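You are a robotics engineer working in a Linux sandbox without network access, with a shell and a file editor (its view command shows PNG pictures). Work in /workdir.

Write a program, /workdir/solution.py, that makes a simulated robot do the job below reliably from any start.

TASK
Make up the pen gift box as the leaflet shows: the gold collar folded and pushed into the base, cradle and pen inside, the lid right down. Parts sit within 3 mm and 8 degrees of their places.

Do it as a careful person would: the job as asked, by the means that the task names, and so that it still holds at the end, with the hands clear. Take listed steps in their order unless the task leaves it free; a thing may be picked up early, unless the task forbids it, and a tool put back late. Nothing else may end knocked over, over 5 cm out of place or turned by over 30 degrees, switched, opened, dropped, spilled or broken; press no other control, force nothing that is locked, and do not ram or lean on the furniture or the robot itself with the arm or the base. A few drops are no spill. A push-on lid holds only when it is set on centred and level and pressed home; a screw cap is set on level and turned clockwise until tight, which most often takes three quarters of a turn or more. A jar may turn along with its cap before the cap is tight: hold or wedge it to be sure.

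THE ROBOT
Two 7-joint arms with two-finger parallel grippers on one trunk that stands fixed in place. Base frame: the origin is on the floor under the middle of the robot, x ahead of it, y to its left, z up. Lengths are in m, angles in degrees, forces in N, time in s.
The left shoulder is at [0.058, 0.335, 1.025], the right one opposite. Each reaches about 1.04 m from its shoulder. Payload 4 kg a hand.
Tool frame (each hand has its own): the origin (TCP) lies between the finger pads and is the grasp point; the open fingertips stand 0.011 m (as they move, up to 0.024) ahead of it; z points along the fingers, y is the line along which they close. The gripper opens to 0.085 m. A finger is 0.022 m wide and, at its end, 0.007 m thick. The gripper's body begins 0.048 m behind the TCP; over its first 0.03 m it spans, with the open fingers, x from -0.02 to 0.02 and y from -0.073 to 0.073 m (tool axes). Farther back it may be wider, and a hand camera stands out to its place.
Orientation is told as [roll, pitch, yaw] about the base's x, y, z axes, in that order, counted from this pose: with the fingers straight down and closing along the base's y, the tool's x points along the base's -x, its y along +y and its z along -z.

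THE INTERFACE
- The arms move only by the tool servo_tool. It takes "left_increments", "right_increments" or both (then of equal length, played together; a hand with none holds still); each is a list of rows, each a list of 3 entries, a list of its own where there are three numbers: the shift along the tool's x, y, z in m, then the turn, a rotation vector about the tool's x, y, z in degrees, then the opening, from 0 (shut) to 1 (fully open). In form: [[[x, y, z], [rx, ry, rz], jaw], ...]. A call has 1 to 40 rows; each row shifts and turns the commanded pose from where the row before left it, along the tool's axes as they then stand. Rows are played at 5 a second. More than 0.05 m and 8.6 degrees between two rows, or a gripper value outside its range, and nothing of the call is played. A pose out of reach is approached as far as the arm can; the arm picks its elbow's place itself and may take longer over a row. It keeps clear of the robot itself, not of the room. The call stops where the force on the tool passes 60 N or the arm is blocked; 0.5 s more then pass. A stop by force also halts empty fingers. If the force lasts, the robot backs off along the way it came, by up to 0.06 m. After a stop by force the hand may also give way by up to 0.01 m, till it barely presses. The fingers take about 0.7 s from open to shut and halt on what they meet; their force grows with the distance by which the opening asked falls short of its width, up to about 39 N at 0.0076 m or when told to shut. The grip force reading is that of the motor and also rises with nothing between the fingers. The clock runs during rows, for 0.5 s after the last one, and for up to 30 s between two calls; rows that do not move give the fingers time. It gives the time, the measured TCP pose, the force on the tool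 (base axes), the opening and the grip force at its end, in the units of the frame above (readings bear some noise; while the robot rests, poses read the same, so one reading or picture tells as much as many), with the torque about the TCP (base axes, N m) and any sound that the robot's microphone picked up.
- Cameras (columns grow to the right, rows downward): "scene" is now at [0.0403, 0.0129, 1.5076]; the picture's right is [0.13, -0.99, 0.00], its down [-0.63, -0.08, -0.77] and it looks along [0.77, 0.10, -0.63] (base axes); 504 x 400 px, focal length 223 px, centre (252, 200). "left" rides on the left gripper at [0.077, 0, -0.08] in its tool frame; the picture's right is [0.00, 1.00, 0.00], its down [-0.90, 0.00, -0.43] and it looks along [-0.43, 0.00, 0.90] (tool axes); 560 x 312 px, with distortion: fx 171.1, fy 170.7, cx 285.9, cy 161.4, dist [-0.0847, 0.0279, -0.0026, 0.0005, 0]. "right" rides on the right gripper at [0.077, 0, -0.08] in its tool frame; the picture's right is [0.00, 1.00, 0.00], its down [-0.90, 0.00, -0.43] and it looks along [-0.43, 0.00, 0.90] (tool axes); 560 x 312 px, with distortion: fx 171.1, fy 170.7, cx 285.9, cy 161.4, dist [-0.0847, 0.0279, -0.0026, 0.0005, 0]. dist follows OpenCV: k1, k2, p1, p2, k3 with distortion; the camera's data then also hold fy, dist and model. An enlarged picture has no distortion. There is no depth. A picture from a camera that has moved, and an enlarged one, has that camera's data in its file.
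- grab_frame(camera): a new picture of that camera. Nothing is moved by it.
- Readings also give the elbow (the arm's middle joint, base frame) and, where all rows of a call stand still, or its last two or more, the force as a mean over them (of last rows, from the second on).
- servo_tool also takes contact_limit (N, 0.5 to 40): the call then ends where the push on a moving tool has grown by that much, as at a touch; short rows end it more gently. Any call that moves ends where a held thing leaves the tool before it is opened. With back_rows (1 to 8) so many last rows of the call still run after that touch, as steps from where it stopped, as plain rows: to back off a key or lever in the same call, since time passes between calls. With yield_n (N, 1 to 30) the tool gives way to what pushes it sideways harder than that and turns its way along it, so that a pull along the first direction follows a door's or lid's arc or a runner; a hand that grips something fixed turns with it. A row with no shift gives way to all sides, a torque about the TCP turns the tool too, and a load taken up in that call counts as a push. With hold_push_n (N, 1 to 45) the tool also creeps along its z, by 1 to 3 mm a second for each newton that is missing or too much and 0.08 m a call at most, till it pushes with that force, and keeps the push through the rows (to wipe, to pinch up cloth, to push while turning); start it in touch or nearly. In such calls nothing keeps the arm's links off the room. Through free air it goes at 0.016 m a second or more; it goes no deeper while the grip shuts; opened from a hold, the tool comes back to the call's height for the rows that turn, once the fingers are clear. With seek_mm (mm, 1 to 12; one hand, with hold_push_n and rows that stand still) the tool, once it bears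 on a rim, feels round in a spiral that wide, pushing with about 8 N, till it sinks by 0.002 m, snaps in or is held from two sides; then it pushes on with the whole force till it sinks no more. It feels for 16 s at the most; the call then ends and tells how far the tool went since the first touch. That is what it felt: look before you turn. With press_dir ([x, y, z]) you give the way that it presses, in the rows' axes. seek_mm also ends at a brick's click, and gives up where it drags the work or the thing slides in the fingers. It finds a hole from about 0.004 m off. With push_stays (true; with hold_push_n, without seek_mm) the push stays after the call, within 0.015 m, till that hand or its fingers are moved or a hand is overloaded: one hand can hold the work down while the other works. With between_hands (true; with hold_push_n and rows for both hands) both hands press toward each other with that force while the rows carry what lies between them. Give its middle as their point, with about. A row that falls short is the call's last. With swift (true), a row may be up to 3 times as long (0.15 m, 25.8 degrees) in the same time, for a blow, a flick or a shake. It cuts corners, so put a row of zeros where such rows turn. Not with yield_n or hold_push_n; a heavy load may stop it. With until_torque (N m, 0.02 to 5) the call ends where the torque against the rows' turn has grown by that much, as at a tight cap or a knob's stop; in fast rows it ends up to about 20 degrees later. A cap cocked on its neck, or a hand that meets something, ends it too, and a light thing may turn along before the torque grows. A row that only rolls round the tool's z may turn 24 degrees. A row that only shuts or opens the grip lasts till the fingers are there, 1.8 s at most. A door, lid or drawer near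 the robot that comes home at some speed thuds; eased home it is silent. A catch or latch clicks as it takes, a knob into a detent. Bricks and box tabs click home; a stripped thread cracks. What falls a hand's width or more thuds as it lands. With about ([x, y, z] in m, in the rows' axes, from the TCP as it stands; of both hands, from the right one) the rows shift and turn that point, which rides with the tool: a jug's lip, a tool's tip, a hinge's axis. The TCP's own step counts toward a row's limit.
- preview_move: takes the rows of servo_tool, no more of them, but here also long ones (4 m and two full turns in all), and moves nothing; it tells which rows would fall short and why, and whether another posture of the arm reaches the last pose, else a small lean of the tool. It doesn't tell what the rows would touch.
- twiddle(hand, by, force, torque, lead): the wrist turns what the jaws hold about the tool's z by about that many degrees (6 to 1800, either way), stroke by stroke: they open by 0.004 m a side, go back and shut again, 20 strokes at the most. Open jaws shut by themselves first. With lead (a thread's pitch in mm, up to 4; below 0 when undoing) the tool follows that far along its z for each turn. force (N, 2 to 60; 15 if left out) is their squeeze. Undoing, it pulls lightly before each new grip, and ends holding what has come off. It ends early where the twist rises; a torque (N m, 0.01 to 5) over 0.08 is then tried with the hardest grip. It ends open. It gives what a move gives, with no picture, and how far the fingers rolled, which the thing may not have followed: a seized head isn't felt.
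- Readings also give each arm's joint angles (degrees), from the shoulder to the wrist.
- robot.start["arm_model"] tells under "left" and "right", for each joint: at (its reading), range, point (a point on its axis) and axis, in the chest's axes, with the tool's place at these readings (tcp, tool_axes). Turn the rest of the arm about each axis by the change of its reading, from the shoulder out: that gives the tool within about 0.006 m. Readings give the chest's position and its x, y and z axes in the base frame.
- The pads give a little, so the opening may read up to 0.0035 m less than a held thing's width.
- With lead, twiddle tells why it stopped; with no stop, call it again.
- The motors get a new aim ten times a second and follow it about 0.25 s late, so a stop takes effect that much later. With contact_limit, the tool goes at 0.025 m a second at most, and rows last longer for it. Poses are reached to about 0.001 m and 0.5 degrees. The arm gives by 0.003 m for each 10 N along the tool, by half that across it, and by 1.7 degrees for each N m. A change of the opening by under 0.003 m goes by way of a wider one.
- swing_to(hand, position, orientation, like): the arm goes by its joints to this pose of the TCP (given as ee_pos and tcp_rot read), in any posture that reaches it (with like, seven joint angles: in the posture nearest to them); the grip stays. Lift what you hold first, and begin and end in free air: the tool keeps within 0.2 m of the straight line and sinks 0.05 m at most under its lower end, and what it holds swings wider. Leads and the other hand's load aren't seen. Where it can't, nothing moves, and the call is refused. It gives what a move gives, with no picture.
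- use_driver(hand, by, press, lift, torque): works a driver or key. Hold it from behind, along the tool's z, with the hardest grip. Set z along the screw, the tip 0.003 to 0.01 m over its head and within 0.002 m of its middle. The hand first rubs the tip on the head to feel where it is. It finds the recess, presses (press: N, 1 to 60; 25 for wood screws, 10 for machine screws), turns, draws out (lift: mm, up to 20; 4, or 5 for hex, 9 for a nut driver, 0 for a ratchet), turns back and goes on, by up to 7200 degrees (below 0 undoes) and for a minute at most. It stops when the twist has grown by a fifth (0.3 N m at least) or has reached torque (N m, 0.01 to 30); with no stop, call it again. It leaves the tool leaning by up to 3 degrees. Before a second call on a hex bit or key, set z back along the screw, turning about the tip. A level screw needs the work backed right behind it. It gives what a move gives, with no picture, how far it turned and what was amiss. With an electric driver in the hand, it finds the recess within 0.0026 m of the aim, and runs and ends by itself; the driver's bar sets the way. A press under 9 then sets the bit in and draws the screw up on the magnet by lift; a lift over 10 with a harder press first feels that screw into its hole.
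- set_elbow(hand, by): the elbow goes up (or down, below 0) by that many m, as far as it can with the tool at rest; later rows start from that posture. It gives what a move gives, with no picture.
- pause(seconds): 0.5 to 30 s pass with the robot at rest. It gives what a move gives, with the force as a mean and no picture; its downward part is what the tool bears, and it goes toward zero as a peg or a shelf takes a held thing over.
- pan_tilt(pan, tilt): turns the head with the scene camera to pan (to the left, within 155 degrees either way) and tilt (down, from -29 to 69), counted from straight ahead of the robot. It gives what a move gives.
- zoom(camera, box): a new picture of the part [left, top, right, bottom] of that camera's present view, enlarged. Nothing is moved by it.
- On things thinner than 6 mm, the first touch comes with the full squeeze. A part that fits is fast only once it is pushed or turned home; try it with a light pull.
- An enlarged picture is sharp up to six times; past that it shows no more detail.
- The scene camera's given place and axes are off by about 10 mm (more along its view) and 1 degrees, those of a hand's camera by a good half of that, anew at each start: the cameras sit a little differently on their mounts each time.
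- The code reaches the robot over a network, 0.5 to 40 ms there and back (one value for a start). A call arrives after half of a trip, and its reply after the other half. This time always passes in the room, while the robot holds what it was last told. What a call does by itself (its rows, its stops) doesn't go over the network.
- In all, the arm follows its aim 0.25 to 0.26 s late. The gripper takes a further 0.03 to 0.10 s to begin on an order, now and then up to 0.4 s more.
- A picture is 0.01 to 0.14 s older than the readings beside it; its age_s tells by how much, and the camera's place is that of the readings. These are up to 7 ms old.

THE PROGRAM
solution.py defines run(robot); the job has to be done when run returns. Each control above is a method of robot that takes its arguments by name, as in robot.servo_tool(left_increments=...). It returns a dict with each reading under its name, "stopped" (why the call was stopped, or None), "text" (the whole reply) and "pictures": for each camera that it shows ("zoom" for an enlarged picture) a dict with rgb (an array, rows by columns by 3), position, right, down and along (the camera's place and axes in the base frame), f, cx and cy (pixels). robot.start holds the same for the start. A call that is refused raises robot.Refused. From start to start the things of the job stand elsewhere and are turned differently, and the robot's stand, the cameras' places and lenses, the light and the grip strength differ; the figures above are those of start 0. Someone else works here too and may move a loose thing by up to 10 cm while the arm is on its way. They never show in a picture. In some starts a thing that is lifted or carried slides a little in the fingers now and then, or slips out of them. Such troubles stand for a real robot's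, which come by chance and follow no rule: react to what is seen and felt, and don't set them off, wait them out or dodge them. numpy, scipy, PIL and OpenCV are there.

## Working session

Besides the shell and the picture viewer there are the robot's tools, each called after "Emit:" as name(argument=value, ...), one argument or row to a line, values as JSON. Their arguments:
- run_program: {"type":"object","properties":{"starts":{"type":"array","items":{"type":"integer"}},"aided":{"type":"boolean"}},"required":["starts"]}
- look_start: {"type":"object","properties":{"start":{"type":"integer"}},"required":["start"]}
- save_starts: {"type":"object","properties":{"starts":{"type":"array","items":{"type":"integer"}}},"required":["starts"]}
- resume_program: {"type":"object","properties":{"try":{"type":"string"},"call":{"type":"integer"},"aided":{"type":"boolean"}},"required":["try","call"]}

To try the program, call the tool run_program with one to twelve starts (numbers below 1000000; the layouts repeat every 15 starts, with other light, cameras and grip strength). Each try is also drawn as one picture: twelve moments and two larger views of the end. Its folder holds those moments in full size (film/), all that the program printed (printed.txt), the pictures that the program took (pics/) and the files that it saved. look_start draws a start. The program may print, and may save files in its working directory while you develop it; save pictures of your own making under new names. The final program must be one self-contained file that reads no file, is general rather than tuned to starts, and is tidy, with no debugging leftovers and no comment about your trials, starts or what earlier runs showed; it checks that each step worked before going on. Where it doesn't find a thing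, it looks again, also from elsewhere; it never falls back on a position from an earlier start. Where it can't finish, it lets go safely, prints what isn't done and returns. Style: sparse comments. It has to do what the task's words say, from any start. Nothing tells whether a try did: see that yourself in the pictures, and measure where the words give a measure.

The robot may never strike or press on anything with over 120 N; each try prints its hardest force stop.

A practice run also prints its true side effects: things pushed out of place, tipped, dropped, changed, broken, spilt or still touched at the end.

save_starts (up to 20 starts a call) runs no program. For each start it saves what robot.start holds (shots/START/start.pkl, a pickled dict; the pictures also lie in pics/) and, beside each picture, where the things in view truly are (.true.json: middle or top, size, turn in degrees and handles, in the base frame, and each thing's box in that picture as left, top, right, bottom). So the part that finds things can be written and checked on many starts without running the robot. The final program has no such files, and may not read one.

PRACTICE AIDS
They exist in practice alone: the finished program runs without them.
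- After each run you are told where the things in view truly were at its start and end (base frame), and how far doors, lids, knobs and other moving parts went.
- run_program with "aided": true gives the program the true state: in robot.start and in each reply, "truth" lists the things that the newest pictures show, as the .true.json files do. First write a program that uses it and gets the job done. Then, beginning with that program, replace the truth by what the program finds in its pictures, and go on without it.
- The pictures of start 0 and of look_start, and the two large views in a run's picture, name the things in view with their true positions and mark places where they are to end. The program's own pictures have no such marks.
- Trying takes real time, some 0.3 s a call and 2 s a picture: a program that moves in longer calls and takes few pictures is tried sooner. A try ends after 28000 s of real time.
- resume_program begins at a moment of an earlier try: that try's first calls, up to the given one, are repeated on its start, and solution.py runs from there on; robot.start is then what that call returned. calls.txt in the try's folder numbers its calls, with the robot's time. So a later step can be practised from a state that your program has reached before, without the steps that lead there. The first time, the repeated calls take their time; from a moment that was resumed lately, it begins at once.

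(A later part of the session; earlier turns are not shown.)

```bash
cd /workdir; cat dev/src/40_vision.py dev/src/90_debug.py
```

```text
TONES = {'lid': 'green', 'wood': 'card'}
Solid = namedtuple('Solid', 'name tone planes')


def solids(name, parts):
    return [Solid(name, TONES.get(colour, colour), ConvexHull(points).equations) for colour, points in parts]


class Camera:
    """What has been learnt about a camera: the table's colour in it, and how it sits off its given place."""

    def __init__(self, name):
        self.name, self.white, self.offset = name, None, np.zeros(6)


class View:
    """An undistorted picture, sorted into the colours of the parts, with the solids known to be about."""

    def __init__(self, camera, picture, about):
        self.camera, self.about = camera, about
        self.origin = np.array(picture['position'], float)
        self.axes = np.array([picture['right'], picture['down'], picture['along']], float).T
        self.f, self.centre = picture['f'], np.array([picture['cx'], picture['cy']]) - 0.5
        self.rgb = np.array(picture['rgb'], np.float32)
        self.size = np.array(self.rgb.shape[1::-1])
        if camera.white is None:
            bright = self.rgb.max(2)
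            grey = (self.rgb.min(2) > 0.68 * bright) & (bright > 0.55 * np.percentile(bright, 90))
            camera.white = np.median(self.rgb[grey], 0)
        tone = np.log((cv2.GaussianBlur(self.rgb, (0, 0), 0.7) + 4) / (camera.white + 4))
        rg, gb, level = tone[..., 0] - tone[..., 1], tone[..., 1] - tone[..., 2], np.exp(tone.max(2))

        def over(value, limit, soft=0.08):
            return np.clip(0.5 + (value - limit) / soft, 0, 1).astype(np.float32)

        self.maps = {
            'gold': over(gb, 0.40) * over(rg, 0.05) * over(-rg, -0.55),
            'card': over(gb, 0.22) * over(rg, 0.04) * over(-rg, -0.55),
            'wood': over(rg, 0.12) * over(-rg, -0.36) * over(gb, 0.15) * over(-gb, -0.42),
            'green': over(-rg, 0.15),
            'black': over(-level, -0.55) * over(rg - gb, 0.04, 0.06) * over(-rg, -0.2),
            'red': over(rg, 0.5),
            'table': over(-np.hypot(rg, gb), -0.1) * over(level, 0.52),
        }
        self.maps['pen'] = np.maximum(self.maps['red'], self.maps['gold'])
        self.maps['lid'] = cv2.morphologyEx(self.maps['green'], cv2.MORPH_CLOSE, np.ones((5, 5)))

    def pose(self, extra=0.0):
        offset = self.camera.offset + extra
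        return self.origin + self.axes @ offset[:3], self.axes @ spin(offset[3:])

    def project(self, points, extra=0.0):
        origin, axes = self.pose(extra)
        local = (points - origin) @ axes
        return local[..., :2] / np.maximum(local[..., 2:], 0.01) * self.f + self.centre

    def rays(self, pixels, extra=0.0):
        origin, axes = self.pose(extra)
        return origin, np.c_[(pixels - self.centre) / self.f, np.ones(len(pixels))] @ axes.T

    def shows(self, pixels, margin=0.0):
        return np.all((pixels >= margin) & (pixels <= self.size - 1 - margin), axis=-1)

    def sample(self, image, pixels):
        return cv2.remap(image, pixels.astype(np.float32), None, cv2.INTER_LINEAR, borderMode=cv2.BORDER_REPLICATE)

    def others(self, name):
        return [solid for solid in self.about if solid.name != name]

    def first_hit(self, among, pixels, extra=0.0):
        """Which of the solids shows at each pixel (-1 for none), and how squarely it is seen there."""
        origin, rays = self.rays(pixels, extra)
        nearest, depth, facing = np.full(len(rays), -1), np.full(len(rays), np.inf), np.ones(len(rays))
        for k, (_, _, planes) in enumerate(among):
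            slope, height = rays @ planes[:, :3].T, planes[:, :3] @ origin + planes[:, 3]
            with np.errstate(divide='ignore', invalid='ignore'):
                t = -height / slope
            entries = np.where(slope < 0, t, -np.inf)
            enter, leave = entries.max(1), np.where(slope > 0, t, np.inf).min(1)
            hit = (enter < leave) & (enter > 0) & (enter < depth)
            nearest[hit], depth[hit], facing[hit] = k, enter[hit], -slope[hit, entries[hit].argmax(1)]
        return nearest, facing

    def hidden(self, pixels):
        """Whether pixels lie outside the picture or on the robot."""
        robot = [solid for solid in self.about if solid.name == 'robot']
        return ~self.shows(pixels) | (self.first_hit(robot, pixels.reshape(-1, 2))[0] >= 0).reshape(pixels.shape[:-1])


def outline(view, name, parts, extra):
    """Points on the visible colour borders: corner indices, share between them, outward normal, part and pixel; and their colours."""
    first, rows = 0, []
    for k, (_, points) in enumerate(parts):
        pixels = np.clip(view.project(points, extra), -3000, 3000)
        a = cv2.convexHull(pixels.astype(np.float32), returnPoints=False).ravel()
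        b = np.roll(a, -1)
        edge = pixels[b] - pixels[a]
        length = np.linalg.norm(edge, axis=1) + 1e-9
        along = np.arange(1.0, length.sum(), 3.5)
        i = np.searchsorted(np.cumsum(length), along)
        t = 1 - (np.cumsum(length)[i] - along) / length[i]
        normal = edge[i, ::-1] * [1, -1] / length[i, None]
        rows.append(np.c_[first + a[i], first + b[i], t, normal, np.full(len(i), k), pixels[a[i]] + t[:, None] * edge[i]])
        first += len(points)
    rows = np.vstack(rows)
    rows = rows[view.shows(rows[:, 6:], 4)]
    normal, part, pixels = rows[:, 3:5], rows[:, 5].astype(int), rows[:, 6:]
    everything = solids(name, parts) + view.others(name)
    tones = np.array([solid.tone for solid in everything] + ['table'])
    probes = np.vstack([pixels + off * normal for off in (-0.3, -2.0, -4.0, -6.5, 0.5, 2.5)])
    hits, facing = (found.reshape(6, -1) for found in view.first_hit(everything, probes, extra))
    own, inside, outside = tones[part], tones[hits[2:4]], tones[hits[4:]]
    broad = (tones[hits[1]] == own) & ((inside == own) | (inside == 'table')).all(0)
    glancing = (own == 'green') & (facing[0] < 0.17)
    visible = (hits[0] == part) & broad & ~glancing & ((outside != own) & (outside != 'robot')).all(0)
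    colours = np.where((own == 'pen') & (outside == 'card').any(0), 'red', np.array([colour for colour, _ in parts])[part])
    return rows[visible], colours[visible]


def borders(view, colour, pixels, normal, reach):
    """How far along each normal the colour really ends (nan where it does not)."""
    steps = np.arange(-reach - 4, reach + 4.1, 0.5)
    lines = pixels[:, None] + steps[:, None] * normal[:, None]
    share = np.cumsum(view.sample(view.maps[colour], lines), 1)
    middle = np.arange(8, len(steps) - 8)
    drop = (share[:, middle - 1] - share[:, middle - 6] - share[:, middle + 5] + share[:, middle]) / 5
    drop[~view.shows(lines[:, middle], 2)] = 0
    best = np.argmax(drop - 0.25 * np.abs(steps[middle]) / reach, 1)
    each = np.arange(len(pixels))
    near = middle[best][:, None] + np.arange(-6, 7)
    rgb = view.sample(view.rgb, lines)[each[:, None], near]
    beyond = rgb[:, -3:].mean(1) + 1
    contrast = rgb[:, :3].mean(1) - beyond
    if colour == 'card':  # its cut edges are lit brightly, so only the hue tells where it ends
        contrast -= beyond * ((contrast * beyond).sum(1) / (beyond * beyond).sum(1))[:, None]
    level = np.einsum('nsc,nc->ns', rgb, contrast)
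    fall = np.maximum(level[:, :-2] - level[:, 2:], 0)
    fall = np.maximum(fall - 0.4 * fall.max(1, keepdims=True), 0) + 1e-9
    where = (fall * steps[near][:, 1:-1]).sum(1) / fall.sum(1)
    return np.where((drop[each, best] > 0.55) & (np.linalg.norm(contrast, axis=1) > 12), where, np.nan)


def fit(views, thing, play, reach=0.012, cameras=()):
    """Fits a thing's outline to views, within its play (m, degrees), along with the offsets of some cameras.

    The result carries match, the share of its outline that was found.
    """
    n = len(play)
    mount = {True: [0.012] * 3 + [1.2] * 3, False: [0.007] * 3 + [0.8] * 3}
    play = np.maximum(np.concatenate([play] + [mount[camera.name == 'scene'] for camera in cameras]), 1e-9)
    theta = np.zeros(len(play))

    def extra(view, theta):
        return theta[n:].reshape(-1, 6)[cameras.index(view.camera)] if view.camera in cameras else 0.0

    def shape(theta):
        return thing.nudged(theta[:n]).parts()

    def corners(theta):
        points = np.vstack([points for _, points in shape(theta)])
        return [view.project(points, extra(view, theta)) for view in views]

    def across(marks, pixels):
        return np.concatenate([np.einsum('nc,nc->n', uv[m[:, 0].astype(int)] * (1 - m[:, 2:3]) + uv[m[:, 1].astype(int)] * m[:, 2:3], m[:, 3:5])
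                               for m, uv in zip(marks, pixels)])

    for share in (1.0, 0.7, 0.4, 0.15, 0.0, 0.0):
        parts, marks, gaps, spans = shape(theta), [], [], []
        for view in views:
            span = int(np.clip(share * reach * view.f / np.linalg.norm(thing.p - view.origin), 3, 60))
            m, colours = outline(view, thing.name, parts, extra(view, theta))
            gap = np.full(len(m), np.nan)
            for colour in set(colours):
                own = colours == colour
                gap[own] = borders(view, colour, m[own, 6:], m[own, 3:5], span)
            marks.append(m)
            gaps.append(gap)
            spans.append(np.full(len(m), span))
        gap, span = np.concatenate(gaps), np.concatenate(spans)
        seen, counts = np.isfinite(gap), [len(m) for m in marks]
        trust = np.repeat([0.25 if len(views) == 1 or view.camera.name != 'scene' else 0.08 for view in views], counts)
        start = across(marks, corners(theta))
        goal = start + np.nan_to_num(gap)
        J = np.array([(across(marks, corners(theta + 1e-3 * step)) - start) / 1e-3 for step in np.diag(play)]).T
        change = np.zeros(len(play))
        for scale in (0.8, 0.5, 0.3, 0.2, 0.2):
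            miss = goal - start - J @ change
            weight = trust * seen / (1 + (miss / (scale * span)) ** 2) ** 2
            H = J.T @ (weight[:, None] * J) + np.eye(len(play))
            change += np.linalg.solve(H, J.T @ (weight * miss) - theta / play - change)
        theta += change * play
    result = thing.nudged(theta[:n])
    slack = [(0.0014 if view.camera.name == 'scene' else 0.0007) * view.f / np.linalg.norm(thing.p - view.origin) for view in views]
    hits = seen & (np.abs(goal - across(marks, corners(theta))) < np.repeat(np.maximum(slack, 1.3), counts))
    result.matches = [part.sum() / max(len(part), 15) for part in np.split(hits, np.cumsum(counts)[:-1])]
    result.match = hits.sum() / max(len(hits), 30)
    result.offsets = [camera.offset + more for camera, more in zip(cameras, theta[n:].reshape(-1, 6))]
    result.dbg = (marks, gaps, hits, thing, play[:n], reach)  #DBG
    return result


def best_of(things):
    return max(things, key=lambda thing: thing.match, default=None)


def level_grid(middle, half, cell):
    x, y = (np.arange(-h, h, cell) for h in half)
    return np.stack(np.broadcast_arrays(middle[0] + x[:, None], middle[1] + y, middle[2]), -1)


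def sightings(view, colours, length, width, grid, allowed=True, count=3):
    """The places and yaws on a level grid where a rectangle of these colours stands out best."""
    cell = grid[0, 1, 1] - grid[0, 0, 1]
    image = np.clip(sum(view.maps[colour] for colour in colours), 0, 1)
    pixels = view.project(grid)
    plan = np.where(~view.hidden(pixels) & allowed, view.sample(image, pixels), 0.25).astype(np.float32)
    reach = int((np.hypot(length, width) / 2 + 0.025) / cell)
    offsets = np.moveaxis(np.mgrid[-reach:reach + 1, -reach:reach + 1], 0, -1) * cell
    yaws, scores = np.arange(0, 180, 6), []
    for yaw in yaws:
        beyond = (np.abs(offsets @ spin(yaw * Z)[:2, :2]) - [length / 2, width / 2]).max(-1)
        inside, ring = beyond < 0, (beyond > 0.003) & (beyond < 0.018)
        kernel = inside / inside.sum() - 0.8 * ring / ring.sum()
        scores.append(cv2.filter2D(plan, -1, kernel.astype(np.float32), borderType=cv2.BORDER_REPLICATE))
    scores = np.array(scores)
    best, found = scores.max(0), []
    while len(found) < count and best.max() > 0.3:
        i, j = np.unravel_index(best.argmax(), best.shape)
        yaw = yaws[scores[:, i, j].argmax()]
        found.append((grid[i, j].copy(), yaw))
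        best[(np.abs((grid - grid[i, j]) @ spin(yaw * Z))[..., :2] < [length * 0.7, width / 2 + 0.012]).all(-1)] = 0
    return found


def top_fits(view, thing):
    """Tells the green things apart by their tops: the base is plain, the lid printed, the box lined with gold."""
    low, high = {'base': (0.8, 1), 'lid': (0.2, 0.8), 'closed': (0.2, 0.8), 'box': (0, 0.15)}.get(thing.name, (0, 1))
    pixels = view.project(thing.at(level_grid([0, 0, thing.kind.height], (0.06, 0.012), 0.002))).reshape(-1, 2)
    own = solids(thing.name, thing.parts())
    seen = view.shows(pixels) & (view.first_hit(own + view.others(thing.name), pixels)[0] < len(own))
    return seen.mean() < 0.5 or low <= view.sample(view.maps['green'], pixels[None, seen]).mean() <= high + 1e-6




import pickle, traceback, os, time
np.set_printoptions(precision=2, suppress=True, linewidth=200)
class DBG:
    T = {}; n = 0; now = {}; calls = 0; rig = None; inhand = {}
    NAMES = {'base': 'pen box base', 'box': 'pen box base', 'closed': 'pen box base', 'collar': 'gold card collar', 'cradle': 'velvet pen cradle', 'pen': 'lacquer pen', 'lid': 'pen box lid', 'rest': 'pen rest'}
    @classmethod
    def begin(c, robot):
        c.T = {}; c.n = 0; c.calls = 0; c.inhand = {}; c.rig = None
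        c.note(robot.start)
        plain = getattr(Rig, 'plain', Rig.call); Rig.plain = plain
        def call(rig, tool, **kw):
            r = plain(rig, tool, **kw); c.calls += 1; c.rig = rig
            c.note(r)
            if 'left_joint angles' in r and tool != 'zoom':
                with open('joints.txt', 'a') as f: f.write('%d %s L %s %s R %s %s\n' % (c.calls, c.stack().ljust(40), np.round(r['left_joint angles']).astype(int), np.round(np.array(r['left_ee_pos'])*1e3), np.round(r['right_joint angles']).astype(int), np.round(np.array(r['right_ee_pos'])*1e3)))
            if r['stopped'] and 'as much as was asked' not in r['stopped']: c.say('STOP', r['stopped'][:150], c.stack())
            for k in r:
                if 'sound' in k or 'heard' in k or 'microph' in k or ('out of reach' in k and tool != 'set_elbow'): c.say('NOTE', k, str(r[k])[:150], c.stack())
            return r
        Rig.call = call
    @staticmethod
    def stack(): return '>'.join([f.name for f in traceback.extract_stack() if f.name not in ('call', 'play', 'run', 'work', '<module>', 'stack', 'note')][-4:])
    @classmethod
    def note(c, r):
        if 'clock' in r: c.now = r
        rig = c.rig
        held = {c.NAMES[a.load.name]: a for a in (rig.arms if rig else ()) if a.load}
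        c.inhand = {k: v for k, v in c.inhand.items() if k in held and v[0] is held[k]}
        for o in r.get('truth') or []:
            name, old = o['name'], c.T.get(o['name'])
            if name in held:
                a = held[name]; rel = (np.array(o['centre'])-a.pos) @ a.axes*1e3
                if name in c.inhand and np.abs(rel-c.inhand[name][1]).max() > 2.5 and 'crease' not in c.stack():
                    c.say('SLIDE', name, c.inhand[name][1].round(1), '->', rel.round(1), 'tilt', o.get('tilt'), 'z', o['centre'][2], 'w', a.width, c.stack())
                c.inhand[name] = a, rel
            elif old and rig and 'wall' not in name and not ('pen box base' in held and name != 'pen box lid' and np.linalg.norm(np.subtract(o['centre'], held['pen box base'].pos)) < 0.06):
                d = np.linalg.norm(np.subtract(o['centre'], old['centre']))
                near = min(np.linalg.norm(a.pos-old['centre']) for a in rig.arms)
                if d > 0.006 and 'press_collar' not in c.stack(): c.say('MOVED', name, old['centre'], old.get('yaw'), '->', o['centre'], o.get('yaw'), 'tilt', o.get('tilt'), 'hand %.2f' % near, c.stack())
            c.T[name] = o
    @classmethod
    def say(c, *a):
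        with open('log.txt', 'a') as f: print('[%d %.0fs]' % (c.calls, c.now.get('clock', 0)), *[round(float(x), 4) if isinstance(x, float) else x for x in a], file=f)
    @classmethod
    def where(c, *names):
        return ' '.join('%s%s y%s t%s' % (n, o['centre'], o.get('yaw'), o.get('tilt')) for n in names for o in [c.T.get(c.NAMES[n])] if o)
    @classmethod
    def step(c, name): c.say('=====', name)
    @classmethod
    def trace(c):
        import sys
        c.say('SETBACK', sys.exc_info()[1], 'at', ' > '.join('%s:%d' % (f.name, f.lineno) for f in traceback.extract_tb(sys.exc_info()[2])))
    @classmethod
    def fit(c, tag, views, thing):
        key = thing.name; o = c.T.get(c.NAMES.get(key)); txt = ''
        scene = views[-1].camera.name == 'scene'
        if o:
            h = 0.00075 if key == 'collar' else o['size'][2]/2
            e = (thing.at([0, 0, h])-o['centre'])*1e3
            txt = 'err %s yaw %.1f' % (e.round(1), wrap(thing.yaw-o['yaw'], 180))
            if key == 'collar': txt += ' walls %s' % {k.split()[3][0]: round(v['now']) for k, v in c.T.items() if 'wall' in k}
            if tag == 'held' and key != 'pen': txt += ' t%s' % o.get('tilt')
            if scene and np.hypot(*e[:2]) > 25 and thing.match < 0.4: return
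        elif scene and thing.match < 0.3: return
        c.n += 1
        c.say('#%d' % c.n, key, tag, views[-1].camera.name, (thing.p*1e3).round(1), 'tilt', np.degrees(thing.R[2, :2]).round(1), np.r_[thing.form[:4]*(1e3 if key in ('closed', 'pen') else 1), thing.form[4:]*1e3].round(1) if len(thing.form) else '', 'm', np.array(thing.matches) if thing.match else 0, txt)
        pack = lambda t: (t.name, t.p, t.R, t.form)
        with open('fits.pkl', 'ab') as f: pickle.dump(dict(n=c.n, tag=tag, truth=dict(c.T), thing=pack(thing), guess=pack(thing.dbg[3]), play=thing.dbg[4], reach=thing.dbg[5],
            views=[dict(cam=(v.camera.name, v.camera.white, v.camera.offset.copy()), about=[tuple(s) for s in v.about], png=cv2.imencode('.png', v.rgb.astype(np.uint8))[1],
                        pic=dict(position=v.origin, right=v.axes[:, 0], down=v.axes[:, 1], along=v.axes[:, 2], f=v.f, cx=v.centre[0]+0.5, cy=v.centre[1]+0.5)) for v in views]), f)
    @classmethod
    def end(c):
        c.say('end', 'cpu', time.process_time())
```

```bash
cd /workdir; cat dev/src/50_bench.py
```

```text
Grip = namedtuple('Grip', 'cost arm p R gap blocker')


class Bench:
    """Looking at the table, and picking things up and putting them down on it."""
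    MIDDLE, HALF, CELL = np.array([0.72, 0.0]), (0.3, 0.6), 0.003
    CARRY = 0.06

    def __init__(self, robot):
        self.rig = Rig(robot)
        self.arms = self.rig.arms
        self.cameras = {name: Camera(name) for name in ('scene', 'left', 'right')}
        self.lenses = dict(robot.start['pictures'])
        self.table = 0.74
        self.things, self.leads, self.packed = {}, {}, []
        self.box, self.bends = 'base', np.zeros(4)
        self.overview = self.top = self.bare = None

    def picture(self, name, points=None, margin=0.025):
        """A view from a camera, enlarged to the points."""
        lens = self.lenses[name]
        self.rig.rest()
        size = np.array(lens['rgb'].shape[1::-1])
        middle, half = size / 2, size / 2
        if points is not None:
            if name == 'scene':
                origin, axes = np.array(lens['position']), np.array([lens['right'], lens['down'], lens['along']]).T
            else:
                arm = getattr(self.rig, name)
                origin, axes = arm.pos + arm.axes @ CAMERA_AT, arm.axes @ CAMERA_AXES
            local = (points - origin) @ axes
            depth = np.maximum(local[:, 2:], 0.02)
            pixels, pad = local[:, :2] / depth * lens['f'] + [lens['cx'], lens['cy']], margin * lens['f'] / depth
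            low, high = np.maximum((pixels - pad).min(0), 0), np.minimum((pixels + pad).max(0), size)
            half = half * np.clip(((high - low) / size).max(), 1 / 6, 1)
            middle = np.clip((low + high) / 2, half, size - half)
        reply = self.rig.call('zoom', camera=name, box=[int(round(v)) for v in (*(middle - half), *(middle + half))])
        about = solids('robot', [('robot', part) for arm in self.arms for part in arm.body(arm.name != name)])
        for thing in [*self.things.values(), *[arm.carried for arm in self.arms if arm.load]]:
            about += solids(thing.name, thing.parts())
        return View(self.cameras[name], reply['pictures']['zoom'], about)

    def rise(self, arm, height):
        if arm.p[2] < self.table + height - 0.01:
            arm.move(arm.within_reach(np.r_[arm.p[:2], self.table + height], arm.R), step=0.02)

    def park(self, arm):
        spot = np.array([0.45, 0.5 * arm.side, self.table + 0.26])
        if not arm.load and np.linalg.norm(arm.p - spot) > 0.02:
            self.rise(arm, 0.12)
            arm.travel(spot, downward(0), OPEN)
            arm.unwind([-20, 18, 0, 93, 0, 69, 25])

    def look_from(self, arm, target, swing=0, tilt=14, distance=0.2):
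        """Brings a hand's camera to face the target over the fingers."""
        R = downward(bearing(target - arm.shoulder) + swing * arm.side, tilt)
        self.rise(arm, 0.1)
        arm.travel(target - R @ (distance * np.array([-sin(14), 0, cos(14)]) + CAMERA_AT), R, OPEN)

    def grid(self, z):
        return level_grid([*self.MIDDLE, z], self.HALF, self.CELL)

    def survey(self, *names):
        """Parks the hands, maps the table top with the scene camera and notes where the things lie."""
        for arm in self.arms:
            self.park(arm)
        if self.overview is None:
            self.rig.call('pan_tilt', pan=0, tilt=49)
            self.lenses['scene'] = self.rig.call('grab_frame', camera='scene')['pictures']['scene']
        view = self.overview = self.picture('scene', np.array([[x, y, self.table] for x in (0.52, 1.0) for y in (-0.5, 0.5)]))
        pixels = view.project(self.grid(self.table))
        bare = (view.sample(view.maps['table'], pixels) > 0.5) & view.shows(pixels)
        self.bare = cv2.morphologyEx(bare.astype(np.uint8), cv2.MORPH_CLOSE, np.ones((2, 2)))
        outlines, _ = cv2.findContours(self.bare, cv2.RETR_EXTERNAL, cv2.CHAIN_APPROX_SIMPLE)
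        self.top = cv2.fillConvexPoly(np.zeros_like(self.bare), cv2.convexHull(max(outlines, key=cv2.contourArea)), 1)
        for name in set(names) & set(self.things):
            known = self.things[name]
            seen = fit([view], known, [0.006, 0.006, 0, 0, 0, 3])
            if seen.match < 0.6 or np.linalg.norm(seen.p - known.p) > 0.012:
                self.lose(name, known.p)
                view.about = view.others(name)
        for name in names:
            thing = name not in self.things and self.detect(name, view)
            if thing:
                self.things[name] = thing
                view.about += solids(name, thing.parts())

    def lose(self, name, place):
        self.things.pop(name, None)
        self.leads[name] = place

    def cells(self, points):
        cells = np.rint((points[..., :2] - self.MIDDLE + self.HALF) / self.CELL).astype(int)
        cells = np.clip(cells, 0, np.array(self.top.shape) - 1)
        return cells[..., 0], cells[..., 1]

    def lying(self, name, p, yaw, height=0.0):
        return Thing(name, [*p[:2], self.table + height], spin(yaw * Z), self.bends if name == 'collar' else None)

    def on_box(self, name, p):
        return name in SEATS and self.box in self.things and self.things[self.box].covers(p, 0.005)

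    def refine(self, views, guess, reach=0.012):
        """Fits a thing near the guess: lying level, unless the hands' cameras show that it leans on something."""
        name, form = guess.name, guess.kind.play
        z, roll, pitch = {'pen': (0.003, 0, 3), 'collar': (0.007, 1, 1)}.get(name, (0.0004, 0, 0))
        level = guess if z > 0.001 else Thing(name, [*guess.p[:2], self.table], spin(guess.yaw * Z), guess.form)
        found = fit(views, level, [0.01, 0.01, z, roll, pitch, 8, *form], reach)
        if found.match < 0.8 and views[-1].camera.name != 'scene' and name in (*SEATS, self.box):
            roll, heights = 12 * (name != 'pen'), (0.012, RIM) if self.on_box(name, guess.p) else (0.012,)
            starts = [level.nudged([0, 0, height + self.table - level.p[2], 0, tilt]) for height in heights for tilt in (0, -12, 12)]
            loose = best_of(fit(views, start, [0.015, 0.015, 0.012, roll, 10, 8, *form], 0.02) for start in [guess] + starts)
            if loose.match > max(0.7, found.match + 0.15):
                found = loose
        if not top_fits(views[-1], found):
            found.match = 0.0
        DBG.fit('', views, found)  #DBG
        return found

    def spots(self, name, view, near=None, count=3):
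        """Places and yaws where a view shows a patch like the thing."""
        kind, z = KINDS[name], self.table + (BLOCK_HEIGHT if name == 'collar' else KINDS[name].height / 2)
        grid = self.grid(z) if near is None else level_grid([*near[:2], z], (0.22, 0.22), self.CELL)
        taken = [thing.p for other, thing in self.things.items() if other != name and {name, other} <= {'base', 'lid'}]
        return [(p, yaw) for p, yaw in sightings(view, kind.colours, kind.length, kind.width, grid, self.top[self.cells(grid)] > 0, count)
                if all(np.linalg.norm((p - other)[:2]) > 0.025 for other in taken)]

    def detect(self, name, view, near=None):
        """The best match for a thing in a view, or None."""
        turns = (0, 180) if name == 'collar' and self.bends.any() else (0,)
        found = [self.refine([view], self.lying(name, p, yaw + turn, BLOCK_HEIGHT * (name == 'collar')))
                 for p, yaw in self.spots(name, view, near) for turn in turns]
        return best_of(thing for thing in found if thing.match > (0.35 if name == 'rest' else 0.5))

    def nearest(self, place):
        return min([arm for arm in self.arms if not arm.load], key=lambda arm: np.linalg.norm(place - arm.shoulder))

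    def find(self, name):
        """A thing as last seen; if it is missing, the hands' cameras look for it in the likely places and then all over."""
        if name not in self.things:
            places = [p for p, _ in self.spots(name, self.overview, count=2)] + [(x, y) for x in (0.62, 0.82) for y in (0.3, 0.0, -0.3)]
            for place in [self.leads[name]] + places if name in self.leads else places:
                target = np.r_[place[:2], self.table]
                arm = self.nearest(target)
                self.park(self.rig.other(arm))
                self.look_from(arm, target, 0, 25, 0.26)
                thing = self.detect(name, self.picture(arm.name), target)
                if thing:
                    self.things[name] = thing
                    break
            else:
                raise Setback(f'the {name} is nowhere to be seen')
        return self.things[name]

    def sight(self, name, arm, earlier=()):
        """Measures a thing with a hand's camera; gives the views that agree on it, or none if it has moved."""
        guess = self.things[name]
        views = [*earlier, self.picture(arm.name, guess.points())]
        thing = self.refine(views, guess)
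        if min(*thing.matches, thing.match) < 0.6:
            views, thing = [], self.detect(name, self.picture(arm.name), guess.p)
        if thing is None:
            self.lose(name, guess.p)
            raise Setback(f'the {name} is not where it was')
        self.things[name] = thing
        return views if np.linalg.norm((thing.p - guess.p)[:2]) < (0.005 if earlier else 0.025) else []

    def sight_neighbours(self, name, arm):
        near = [thing for other, thing in self.things.items()
                if other not in (name, 'support', self.box, *self.packed) and thing.clearance(self.things[name].spread()) < 0.035]
        view = near and self.picture(arm.name)
        for thing in near:
            seen = self.refine([view], thing)
            if seen.match > 0.6:
                self.things[thing.name] = seen

    def aim_scene(self, thing, view=None):
        """Brings the scene camera's picture into line with a thing that a hand's camera has measured."""
        scene = self.cameras['scene']
        seen = fit([view or self.picture('scene', thing.points(), 0.04)], thing, [0], 0.015, [scene])
        DBG.say('aim', seen.match, (seen.offsets[0] - scene.offset) * ([1e3] * 3 + [1] * 3))  #DBG
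        if seen.match > 0.5:
            scene.offset = seen.offsets[0]

    def calibrate(self):
        """Works out how the cameras sit, and the table's height, from views of the flat collar."""
        for camera in self.cameras.values():
            camera.offset = np.zeros(6)
        self.things = {}
        self.survey()
        spots = self.spots('collar', self.overview, count=1)
        collar = self.lying('collar', *spots[0], BLOCK_HEIGHT) if spots else self.find('collar')
        from_scene, views, places = collar.p, [], []
        for arm in self.arms:
            for swing, tilt, distance in [(0, 10, 0.28), (70, 30, 0.21), (0, 20, 0.2), (-70, 30, 0.21), (-20, 5, 0.2)]:
                self.look_from(arm, collar.p, swing, tilt, distance)
                views.append(self.picture(arm.name, collar.points(), 0.03 if swing or tilt > 10 else 0.08))
                spots = self.spots('collar', views[-1], collar.p, 1)
                if not spots:
                    raise Setback('the collar is not in view')
                places.append(spots[0][0])
                collar = self.lying('collar', np.median(places, 0), spots[0][1] if len(places) == 1 else collar.yaw, BLOCK_HEIGHT)
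            self.park(arm)
        hands = [self.cameras[arm.name] for arm in self.arms]
        collar = fit(views, collar, [0.02, 0.02, 0.02, 0, 0, 8], 0.028, hands)
        DBG.fit('calibration', views[:1], collar)  #DBG
        if min(collar.matches) < 0.8:
            raise Setback('the views of the collar do not agree')
        for camera, offset in zip(hands, collar.offsets):
            camera.offset = offset
        self.cameras['scene'].offset[:3] = self.overview.axes.T @ (collar.p - from_scene)
        self.aim_scene(collar, self.overview)
        self.table = collar.p[2] - BLOCK_HEIGHT
        self.things['support'] = Thing('support', collar.p - Z * BLOCK_HEIGHT, collar.R)
        DBG.say('table', self.table, *[c.offset * ([1e3] * 3 + [1] * 3) for c in hands])  #DBG

    def crowding(self, points, *ignored):
        """How deep the points reach into the room around other things, and the thing that is most in the way."""
        depths = {name: np.clip(0.003 - thing.clearance(points + Z * 0.0025), 0, 0.015)
                  for name, thing in self.things.items() if name not in (*ignored, *self.packed)}
        worst = max(depths, key=depths.get, default=None)
        return sum(depths.values()), worst if worst and depths[worst] > 0.0025 else None

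    def grip_pose(self, thing, azimuth, tilt, shift):
        kind = thing.kind
        R = thing.R @ downward(azimuth, tilt)
        tip = thing.at([shift, 0, kind.low + 0.011 * sin(tilt)]) + (R[:, 2] - thing.R[:, 2] * (R[:, 2] @ thing.R[:, 2])) * 0.006
        lowest = tip[2] - 0.011 * abs(R[2, 0])
        return tip - R[:, 2] * fingertip(kind.grip) + Z * max(0.0, self.table + 0.0005 - lowest), R

    def plan_grip(self, thing, arms, goal):
        """The easiest grip across the thing from which the arm also reaches the goal, or None."""
        kind, options = thing.kind, []
        tilts, shifts = ((4, 12, 20, 30), (0.012, 0.026, 0.04)) if thing.name == 'pen' else ((15, 25, 35, 42), (0.012, 0.026))
        boxed = thing.name != 'lid' and self.on_box(thing.name, thing.p)
        skews, slacks = ((0,), (min(0.007, 0.0213 - kind.grip),)) if boxed else ((0, 12, -12, 23, -23), (0.014, 0.007))
        for arm, flip, tilt, skew, shift in product(arms, (0, 180), tilts, skews, (0, *shifts, *np.negative(shifts))):
            p, R = self.grip_pose(thing, flip + skew, tilt, shift)
            spare = min(arm.spare_reach(p, R), arm.spare_reach(p + Z * 0.05, R))
            swing = abs(wrap(bearing(R[:, 0]) - bearing(p - arm.shoulder)))
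            if spare < 0 or swing > 120:
                continue
            load = thing.squeezed(p, R)
            end, axes = load.hand_for(self.turned_for(arm, load, goal))
            if min(arm.spare_reach(end, axes), arm.spare_reach(end + Z * 0.06, axes)) > 0:
                cost = tilt / 25 + abs(skew) * (0.04 + 2 * kind.grip) + abs(shift) * 40 + swing / 200 + max(0, 0.015 - spare) * 50
                options += [(cost + 0.012 / slack, arm, p, R, skew, slack, load) for slack in slacks]
        best = None
        for cost, arm, p, R, skew, slack, load in sorted(options, key=lambda option: option[0]):
            if best and cost > best.cost:
                break
            gap = min(OPEN, (kind.grip + 0.024 * abs(sin(skew))) / cos(skew) + slack)
            points = p + np.r_[finger_points(gap), finger_points(kind.grip)] @ R.T
            points = np.r_[points, load.carried_by(p, R).spread()] if skew else points
            depth, blocker = self.crowding(points, thing.name, *[self.box] * self.on_box(thing.name, thing.p))
            if not best or cost + 1200 * depth < best.cost:
                best = Grip(cost + 1200 * depth, arm, p, R, gap, blocker)
        return best

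    @staticmethod
    def turned_for(arm, load, goal):
        """The goal the way round in which the hand leans to its own side."""
        lean = goal.R @ (load.R[0] + load.R[2]) * [1, 1, 0]
        return goal if lean @ (goal.p - arm.shoulder - Y * arm.side * 0.3) > 0 else goal.facing(-goal.R[:, 0])

    def grasp(self, arm, p, R, thing):
        """Goes straight down to the pose and shuts the fingers on the thing."""
        grip, gap = thing.kind.grip, arm.gap
        arm.settle(0.001)
        if arm.lower(p, 2.5) > (0.003 if thing.name == 'pen' else 0.005):
            raise Setback(f'something beside the {thing.name} is under the fingers')
        arm.move(gap=max(0.0, grip - 0.0065), rows=4)
        arm.move(rows=2)
        DBG.say('grasp', arm.name, thing.name, 'width', arm.width, 'force', arm.read('gripper_force'), arm.force, (arm.pos - p) * 1e3)  #DBG
        if not grip - 0.004 < arm.width < grip + 0.003:
            arm.move(gap=gap, rows=4)
            raise Setback(f'the fingers missed the {thing.name}')
        arm.load, arm.origin = thing.squeezed(arm.pos, arm.axes), thing
        for name in [thing.name] + self.packed * (thing.name == self.box):
            self.things.pop(name, None)

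    def approach(self, name, goal):
        """Brings a hand over a thing, measures it from two places, and gives the grip for it."""
        thing, arms, views = self.find(name), self.arms, []
        for _ in range(8):
            grip = self.plan_grip(thing, arms, goal) or self.plan_grip(thing, self.arms, goal)
            if grip is None:
                raise Setback(f'the {name} is out of reach')
            _, arm, p, R, gap, _ = grip
            if [arm] != arms:
                self.park(self.rig.other(arm))
                arms, views = [arm], []
            if len(views) == 2:
                DBG.say('grip', name, grip.cost, 'gap', gap, 'tilt', np.degrees(np.arccos(-R[2, 2])), 'at', (p - thing.p) @ thing.R * 1e3, grip.blocker)  #DBG
                return grip
            aside = R[:, 1] * np.sign(R[:, 1] @ (arm.shoulder - p)) * 0.05
            self.rise(arm, 0.07)
            arm.travel(p + (Z * 0.045 if views else Z * 0.095 + aside), R, gap)
            views = self.sight(name, arm, views)
            thing = self.things[name]
            if len(views) == 1:
                self.sight_neighbours(name, arm)
        raise Setback(f'the {name} does not lie still')

    def take(self, name, grip):
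        _, arm, p, R, gap, _ = grip
        arm.travel(p + Z * (KINDS[name].height + 0.006), R, gap)
        self.grasp(arm, p, R, self.things[name])
        arm.move(arm.within_reach(arm.p + Z * self.CARRY, R), step=0.02)
        self.check_load(arm)
        return arm

    def check_load(self, arm, *more_views):
        """Measures how the thing sits in the fingers."""
        guess = arm.carried
        if abs(arm.width - guess.kind.grip) > 0.0045:
            raise Setback(f'the {guess.name} has slipped out')
        views = [*more_views, self.picture(arm.name, guess.points(), 0.015)]
        roll, form = 0.8 * (guess.name != 'pen'), guess.kind.play
        seen = fit(views, guess, [0.004, 0.0006, 0.002, roll, 2, 0.8, *form], 0.008)
        if seen.match < 0.8:
            tries = [fit(views, guess.nudged([x, 0, 0, 0, pitch]), [0.01, 0.0015, 0.005, 2 * roll, 8, 4, *form], 0.014)
                     for x, pitch in product((0, -0.015, 0.015), (0, -15, 15))]
            loose = best_of(tries)
            seen = loose if loose.match > seen.match + 0.05 else seen
        DBG.fit('held', views, seen)  #DBG
        if seen.match < 0.45:
            raise Setback(f'the {guess.name} does not sit in the fingers')
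        arm.carry(seen)

    def let_go(self, arm, widen=0.008):
        way = -arm.R[:, 2] if arm.gap == 0 else Z
        arm.load = None
        arm.move(gap=min(OPEN, arm.width + widen), rows=3)
        arm.move(rows=1)
        arm.move(arm.within_reach(arm.p + way * 0.06, arm.R), step=0.015)

    def put_down(self, arm, spot):
        goal = self.turned_for(arm, arm.load, spot)
        p, R = arm.load.hand_for(goal)
        arm.travel(p + Z * self.CARRY, R)
        self.check_load(arm)
        p, R = arm.load.hand_for(goal)
        arm.move(p + Z * 0.03, R, step=0.02)
        if arm.lower(p, 2.5, 0.005) > 0.008:
            arm.move(p + Z * self.CARRY, step=0.02)
            raise Setback(f'something lies where the {spot.name} was to go')
        self.things[spot.name] = arm.carried.placed(goal.p, goal.R)
        self.let_go(arm)

    def put_back(self, arm):
        """Sets the load down by feel: where it came from, or else in a free place."""
        name, origin = arm.load.name, arm.origin

        def pose(spot):
            ways = [arm.load.hand_for(spot.facing(way * spot.R[:, 0])) for way in (1, -1)]
            return min(ways, key=lambda way: np.linalg.norm(turn_of(way[1] @ arm.R.T)) + 360 * (arm.spare_reach(way[0] + Z * 0.03, way[1]) < 0))

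        def reach(spot):
            return arm.spare_reach(*pose(spot)) - 0.005

        usable = reach(origin) > 0 and origin.lean < 5 and not self.crowding(origin.spread(), 'support', 'rest')[1]
        p, R = pose(origin if usable else self.free_spot(name, lambda spot: (reach(spot), 0)))
        arm.move(arm.within_reach(arm.p + Z * max(0.0, self.table + self.CARRY - arm.carried.p[2]), arm.R), step=0.02)
        arm.travel(p + Z * self.CARRY, R)
        arm.lower(p, 2.5, 0.005)
        self.things[name] = arm.carried
        self.let_go(arm, 0.016 if arm.gap == 0 else 0.007)

    def free_spot(self, name, spare_reach):
        """The roomiest place for a thing near the middle of the table, within the reach asked for."""
        bare, view = self.bare.copy(), self.overview
        if name in self.things:
            own = np.zeros(view.rgb.shape[:2], np.uint8)
            cv2.fillConvexPoly(own, cv2.convexHull(view.project(self.things[name].points()).astype(np.int32)), 1)
            bare |= view.sample(cv2.dilate(own, np.ones((7, 7))), view.project(self.grid(self.table)))
        room = cv2.distanceTransform(bare & cv2.erode(self.top, np.ones((13, 13))), cv2.DIST_L2, 3) * self.CELL
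        jaws = np.array([[x, s * (KINDS[name].grip / 2 + 0.011), 0] for x in (-0.012, 0.012) for s in (1, -1)])
        rim = np.r_[Thing(name, np.zeros(3), np.eye(3)).spread(), jaws]
        options = []
        for x, y, yaw in product(np.arange(0.52, 0.8, 0.009), np.arange(-0.3, 0.31, 0.015), (90, 75, 105, 60, 120)):
            clear = room[self.cells(rim @ spin(yaw * Z).T + [x, y, 0])].min()
            if clear > 0:
                options.append((min(clear, 0.025) - 0.03 * np.hypot(x - 0.6, y) - abs(yaw - 90) * 5e-5, x, y, yaw))
        best, loose = None, [thing for other, thing in self.things.items() if other in SEATS and other not in (name, *self.packed)]
        for score, x, y, yaw in sorted(options, reverse=True):
            if best and score < best[0]:
                break
            spot = self.lying(name, [x, y], yaw)
            needed, wished = spare_reach(spot)
            score += 0.3 * np.clip(wished, -0.025, 0) - 0.3 * sum(max(0, 0.028 - spot.clearance(thing.spread(0.4))) for thing in loose)
            if needed > 0 and (not best or score > best[0]) and not self.crowding(spot.spread(), name)[1]:
                best = score, spot
        if not best:
            raise Setback(f'there is no room for the {name}')
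        DBG.say('spot', name, best[1].p * 1e3, best[1].yaw, 'score', best[0])  #DBG
        return best[1]
```

```bash
cd /workdir; sed -n 1,260p dev/src/60_job.py
```

```text
class Job(Bench):
    """The steps of the leaflet."""
    CREASED, SPRUNG, HELD, PINCH = 40, 53, 60, 0.034

    def __init__(self, robot):
        super().__init__(robot)
        self.measured = None

    def placing_reach(self, box):
        """The reach that the worse hand has to spare when it sets something into the box."""
        lean = box.facing(Y).yaw
        return min(arm.spare_reach(box.p + Z * 0.11, downward(lean + 90 + 90 * arm.side, 25)) for arm in self.arms)

    def tray_reach(self, place):
        """The reach to spare when both hands hold the tray over a place."""
        tray = Thing('collar', place.p + Z * 0.05, place.facing(Y).R, [self.HELD] * 4)
        return min(arm.spare_reach(*self.pinch_pose(arm, tray, k)) for arm, k in zip(self.arms, (2, 3)))

    def working_reach(self, box):
        """The reach to spare for the next work on the box where it stands."""
        if abs(wrap(box.yaw - 90, 180)) > 35:
            return -1.0
        if box.name != 'base':
            return self.placing_reach(box)
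        pressing = max(arm.spare_reach(box.p + Z * 0.06, downward(box.facing(Y).yaw - 90, 12)) for arm in self.arms)
        return min(pressing, self.tray_reach(box))

    def handy(self, spot):
        """The reach to spare at a new place for a thing: what is needed, and what is wished for."""
        placing = self.placing_reach(spot)
        return (self.working_reach(spot) - 0.01, placing - 0.025) if spot.name == self.box else (placing + 0.1, 0)

    def shift(self, name):
        """Moves a thing to a free place within easy reach."""
        spot = self.free_spot(name, self.handy)
        arm = self.take(name, self.approach(name, spot))
        self.put_down(arm, spot)
        if name == self.box:
            self.measure_box(arm)
        self.park(arm)

    def seated(self, name):
        box = self.things[self.box]
        return Thing(name, box.at(Z * SEATS[name]), box.R)

    def measure(self, name, arm):
        """Measures a thing from two places; gives the views."""
        views = []
        self.park(self.rig.other(arm))
        for _ in range(6):
            self.things.update({part: self.seated(part) for part in self.packed})
            self.look_from(arm, self.things[name].p + Z * 0.02, 0, 42 if views else 14)
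            views = self.sight(name, arm, views)
            if len(views) == 2:
                return views
        raise Setback(f'the {name} does not lie still')

    def measure_box(self, arm):
        """Measures the box and what is in it."""
        views = self.measure(self.box, arm)
        for name in self.packed:
            self.things[name] = fit(views, self.seated(name), [0.003, 0.001, 0.0004, 0, 1, 1, *KINDS[name].play], 0.005)
            DBG.fit('packed', views, self.things[name])  #DBG
        self.measured = self.things[self.box]
        self.aim_scene(self.measured)

    def box_stands(self, view):
        """Whether the scene camera shows the box where it was measured."""
        box = self.measured
        if not box or box is not self.things.get(self.box):
            return False
        seen = fit([view], box, [0.008, 0.008, 0, 0, 0, 4], 0.008)
        DBG.say('stands', seen.match, (seen.p - box.p) * 1e3, wrap(seen.yaw - box.yaw, 180))  #DBG
        return seen.match > 0.45 and np.linalg.norm(seen.p - box.p) < 0.0025 and abs(wrap(seen.yaw - box.yaw)) < 2

    def prepare(self):
        """Looks over the table and sees to it that the box stands measured and within reach."""
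        loose = [name for name in SEATS if name not in self.packed and (name != 'collar' or self.box == 'base')]
        self.survey(self.box, *loose, 'rest')
        if not self.box_stands(self.overview):
            self.measured = None
        for _ in range(4):
            box = self.find(self.box)
            if self.working_reach(box) < 0.003:
                self.shift(self.box)
            elif box is not self.measured:
                self.measure_box(self.nearest(box.p))
            else:
                return
        raise Setback('the box does not stay within reach')

    def goal_for(self, name):
        """The place of a part: under the middle of the collar's top edges, or for the pen in its cradle."""
        box, shift = self.things[self.box], [0, 0]
        if name == 'pen':
            shift = (self.things['cradle'].p - box.p) @ box.R * [0.5, 0.5, 0]
        elif name != 'collar':
            edges = [crease + axes[:, 0] * FLAP for crease, axes in (flap_frame(k, box.form[k]) for k in range(4))]
            shift = [(edges[2][0] + edges[3][0]) / 2, (edges[0][1] + edges[1][1]) / 2]
        return self.seated(name).nudged(shift)

    def fetch(self, name):
        grip = self.approach(name, self.goal_for(name))
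        if grip.blocker in (self.box, *SEATS):
            self.shift(grip.blocker)
            grip = self.approach(name, self.goal_for(name))
        arm = self.take(name, grip)
        if abs(arm.load.R[1, 0]) > sin(3):
            raise Setback(f'the {name} sits askew in the fingers')
        return arm

    def hover(self, arm):
        """Holds the load just over its place, and gives the tool pose at that place."""
        name, height, top = arm.load.name, self.CARRY, KINDS[self.box].height
        for _ in range(7):
            goal = self.turned_for(arm, arm.load, self.goal_for(name))
            p, R = arm.load.hand_for(goal)
            if arm.spare_reach(p + Z * (top - SEATS[name]), R) < -0.004:
                raise Setback('the box is out of reach')
            arm.travel(p + Z * (height - SEATS[name]), R)
            view = self.picture('scene', np.r_[self.things[self.box].points(), arm.carried.points()], 0.02)
            if not self.box_stands(view):
                arm.travel(arm.p + Y * arm.side * 0.26 + Z * (self.CARRY + 0.02 - height), R)
                self.measure_box(self.rig.other(arm))
                self.park(self.rig.other(arm))
                height = self.CARRY
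                continue
            if name == 'collar':
                arm.carry(self.see_collar(arm.carried, [arm], view))
            else:
                self.check_load(arm, view)
            before, (p, R) = (p, R), arm.load.hand_for(goal)
            if np.linalg.norm(p - before[0]) < 0.002 and np.linalg.norm(turn_of(R @ before[1].T)) < 1.5 and height < self.CARRY:
                break
            height = top + 0.012
        else:
            raise Setback(f'the {name} does not come to rest over the box')
        arm.move(p + Z * (top + 0.004 - SEATS[name]), R, rows=2)
        arm.settle(0.0005, 4)
        return p, R

    def presser(self, thing, height, gap):
        """A hand, brought over the thing, and its pose with both fingertips on the long axis at that height."""
        arms = sorted(self.arms, key=lambda arm: -arm.side * thing.p[1])
        options = [(arm, downward(thing.facing(Y).yaw - 90, tilt)) for tilt in (0, 6, 12) for arm in arms]
        arm, R = next((option for option in options if option[0].spare_reach(thing.p + Z * 0.07, option[1]) > 0), options[-2])
        self.park(self.rig.other(arm))
        p = thing.p + Z * (height + 0.011 * abs(R[2, 0])) - R[:, 2] * fingertip(gap)
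        self.rise(arm, 0.1)
        arm.travel(np.r_[p[:2], self.table + 0.12], R, gap)
        return arm, p, R

    def pinch_pose(self, arm, collar, k, bend=None, out=PINCH):
        """The tool pose that pinches a flap over its top edge."""
        crease, axes = collar.flap(k, bend)
        return crease + axes[:, 0] * out, frame(-axes[:, 0], axes[:, 1] * (arm.side if k < 2 else -arm.side))

    def wall_pose(self, collar, k, bend, back=0.088):
        """The tool pose that pinches a long wall from its end."""
        crease, axes = collar.flap(k, bend)
        away = np.sign(collar.flap(k, 0)[1][0, 0])
        return crease + axes[:, 0] * 0.021 - collar.R[:, 0] * back, frame(collar.R[:, 0], axes[:, 0] * away)

    def plan_edge_grip(self, collar, arms):
        options = []
        for arm, way, tilt in product(arms, (1, -1), (0, 14)):
            turned = collar.facing(collar.R[:, 0] * way)
            crease, axes = turned.flap(2)
            R = downward(turned.yaw + 180, tilt)
            edge = crease + axes[:, 0] * 0.021
            p = edge - R[:, 2] * (fingertip(0.047) - 0.009)
            p[2] = max(p[2], self.table + fingertip(0.047) * cos(tilt) + 0.011 * sin(tilt))
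            swing = wrap(bearing(R[:, 0]) - bearing(p - arm.shoulder))
            spare = arm.spare_reach(p + Z * 0.05, R)
            if turned.form[2] < 20 and spare > 0 and abs(swing) < 130:
                depth, _ = self.crowding(p + finger_points(0.064) @ R.T, 'collar', 'support')
                options.append((tilt / 14 + abs(swing) / 90 + max(0, 0.03 - spare) * 30 + 1200 * depth, arm, p, R, turned))
        if not options:
            raise Setback('no tab of the collar is within reach')
        return min(options, key=lambda option: option[0])[1:]

    def take_blank(self):
        """Grips a flat end tab across its edges and lifts the collar."""
        views = []
        for _ in range(7):
            arm, p, R, collar = self.plan_edge_grip(self.things['collar'], [arm] if views else self.arms)
            if len(views) == 2:
                break
            self.park(self.rig.other(arm))
            self.rise(arm, 0.07)
            arm.travel(p + Z * (0.05 if views else 0.11), R, 0.064)
            views = self.sight('collar', arm, views)
        else:
            raise Setback('the collar does not lie still')
        arm.travel(p + Z * 0.022, R)
        self.grasp(arm, p, R, collar)
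        arm.move(arm.p + Z * 0.05, step=0.012)
        return arm

    def plan_wall_grip(self, collar):
        options = []
        for arm, way in product(self.arms, (1, -1)):
            tray = collar.facing(way * collar.R[:, 0])
            p, R = self.pinch_pose(arm, tray, 0, out=0.04)
            load = tray.seen_from(p, R)
            end = load.hand_for(self.turned_for(arm, load, self.seated('collar')))
            spare = min(arm.spare_reach(p, R), arm.spare_reach(p - R[:, 2] * 0.04, R), arm.spare_reach(*end))
            if spare > 0:
                options.append((abs(wrap(bearing(R[:, 0]) - bearing(p - arm.shoulder))) + max(0, 0.04 - spare) * 3000, arm, p, R, tray))
        if not options:
            raise Setback('no wall of the collar is within reach')
        return min(options, key=lambda option: option[0])[1:]

    def take_tray(self):
        """Pinches a long wall of the creased collar and lifts it."""
        self.measure('collar', self.plan_wall_grip(self.things['collar'])[0])
        arm, p, R, tray = self.plan_wall_grip(self.things['collar'])
        self.park(self.rig.other(arm))
        arm.travel(p - R[:, 2] * 0.04 + Z * 0.04, R, 0.016)
        arm.move(p - R[:, 2] * 0.04, R)
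        self.pinch(arm, p, R)
        arm.carry(tray)
        arm.origin = self.things.pop('collar')
        arm.move(arm.within_reach(p + Z * self.CARRY, R), step=0.012)
        return arm

    def see_collar(self, guess, arms, *more_views):
        """Measures the collar in the hands; it may droop from the tab at its +x end."""
        views = [*more_views, *[self.picture(arm.name, guess.points(), 0.015) for arm in arms]]
        play = (0.004, 0.003, 0.004, 3, 5, 2, 8, 8, 5, 5)
        collar = fit(views, guess, play, 0.012)
        if collar.match < 0.75:
            collar = best_of([collar] + [fit(views, guess.nudged([0, 0, -0.0016 * droop, 0, -droop]), play, 0.02) for droop in (-10, 0, 10, 20)])
        DBG.fit('held', views, collar)  #DBG
        if collar.match < 0.5:
            raise Setback('the collar does not sit in the fingers')
        self.bends = collar.form
        return collar

    def present(self, holder, station):
        """Holds the collar's floor at the station."""
        for _ in range(3):
            if not holder.gripping:
                raise Setback('the collar has slipped out')
            collar = self.see_collar(holder.carried, [holder])
            holder.carry(collar)
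            if np.linalg.norm(collar.at(-X * HINGE_X) - station.at(-X * HINGE_X)) < 0.0025 and np.linalg.norm(collar.p - station.p) < 0.002:
                break
            holder.sync()
            holder.move(*holder.load.hand_for(station), rows=3)
            holder.move(rows=1)
        return collar

    def pinch(self, arm, p, R):
        arm.settle(0.001)
        arm.move(p, R, step=0.015)
        arm.move(gap=0.0, rows=5)
        arm.move(rows=2)
        DBG.say('pinch', arm.name, arm.width, arm.force, self.rig.other(arm).force)  #DBG
        if not 0.0006 < arm.width < 0.004:
```

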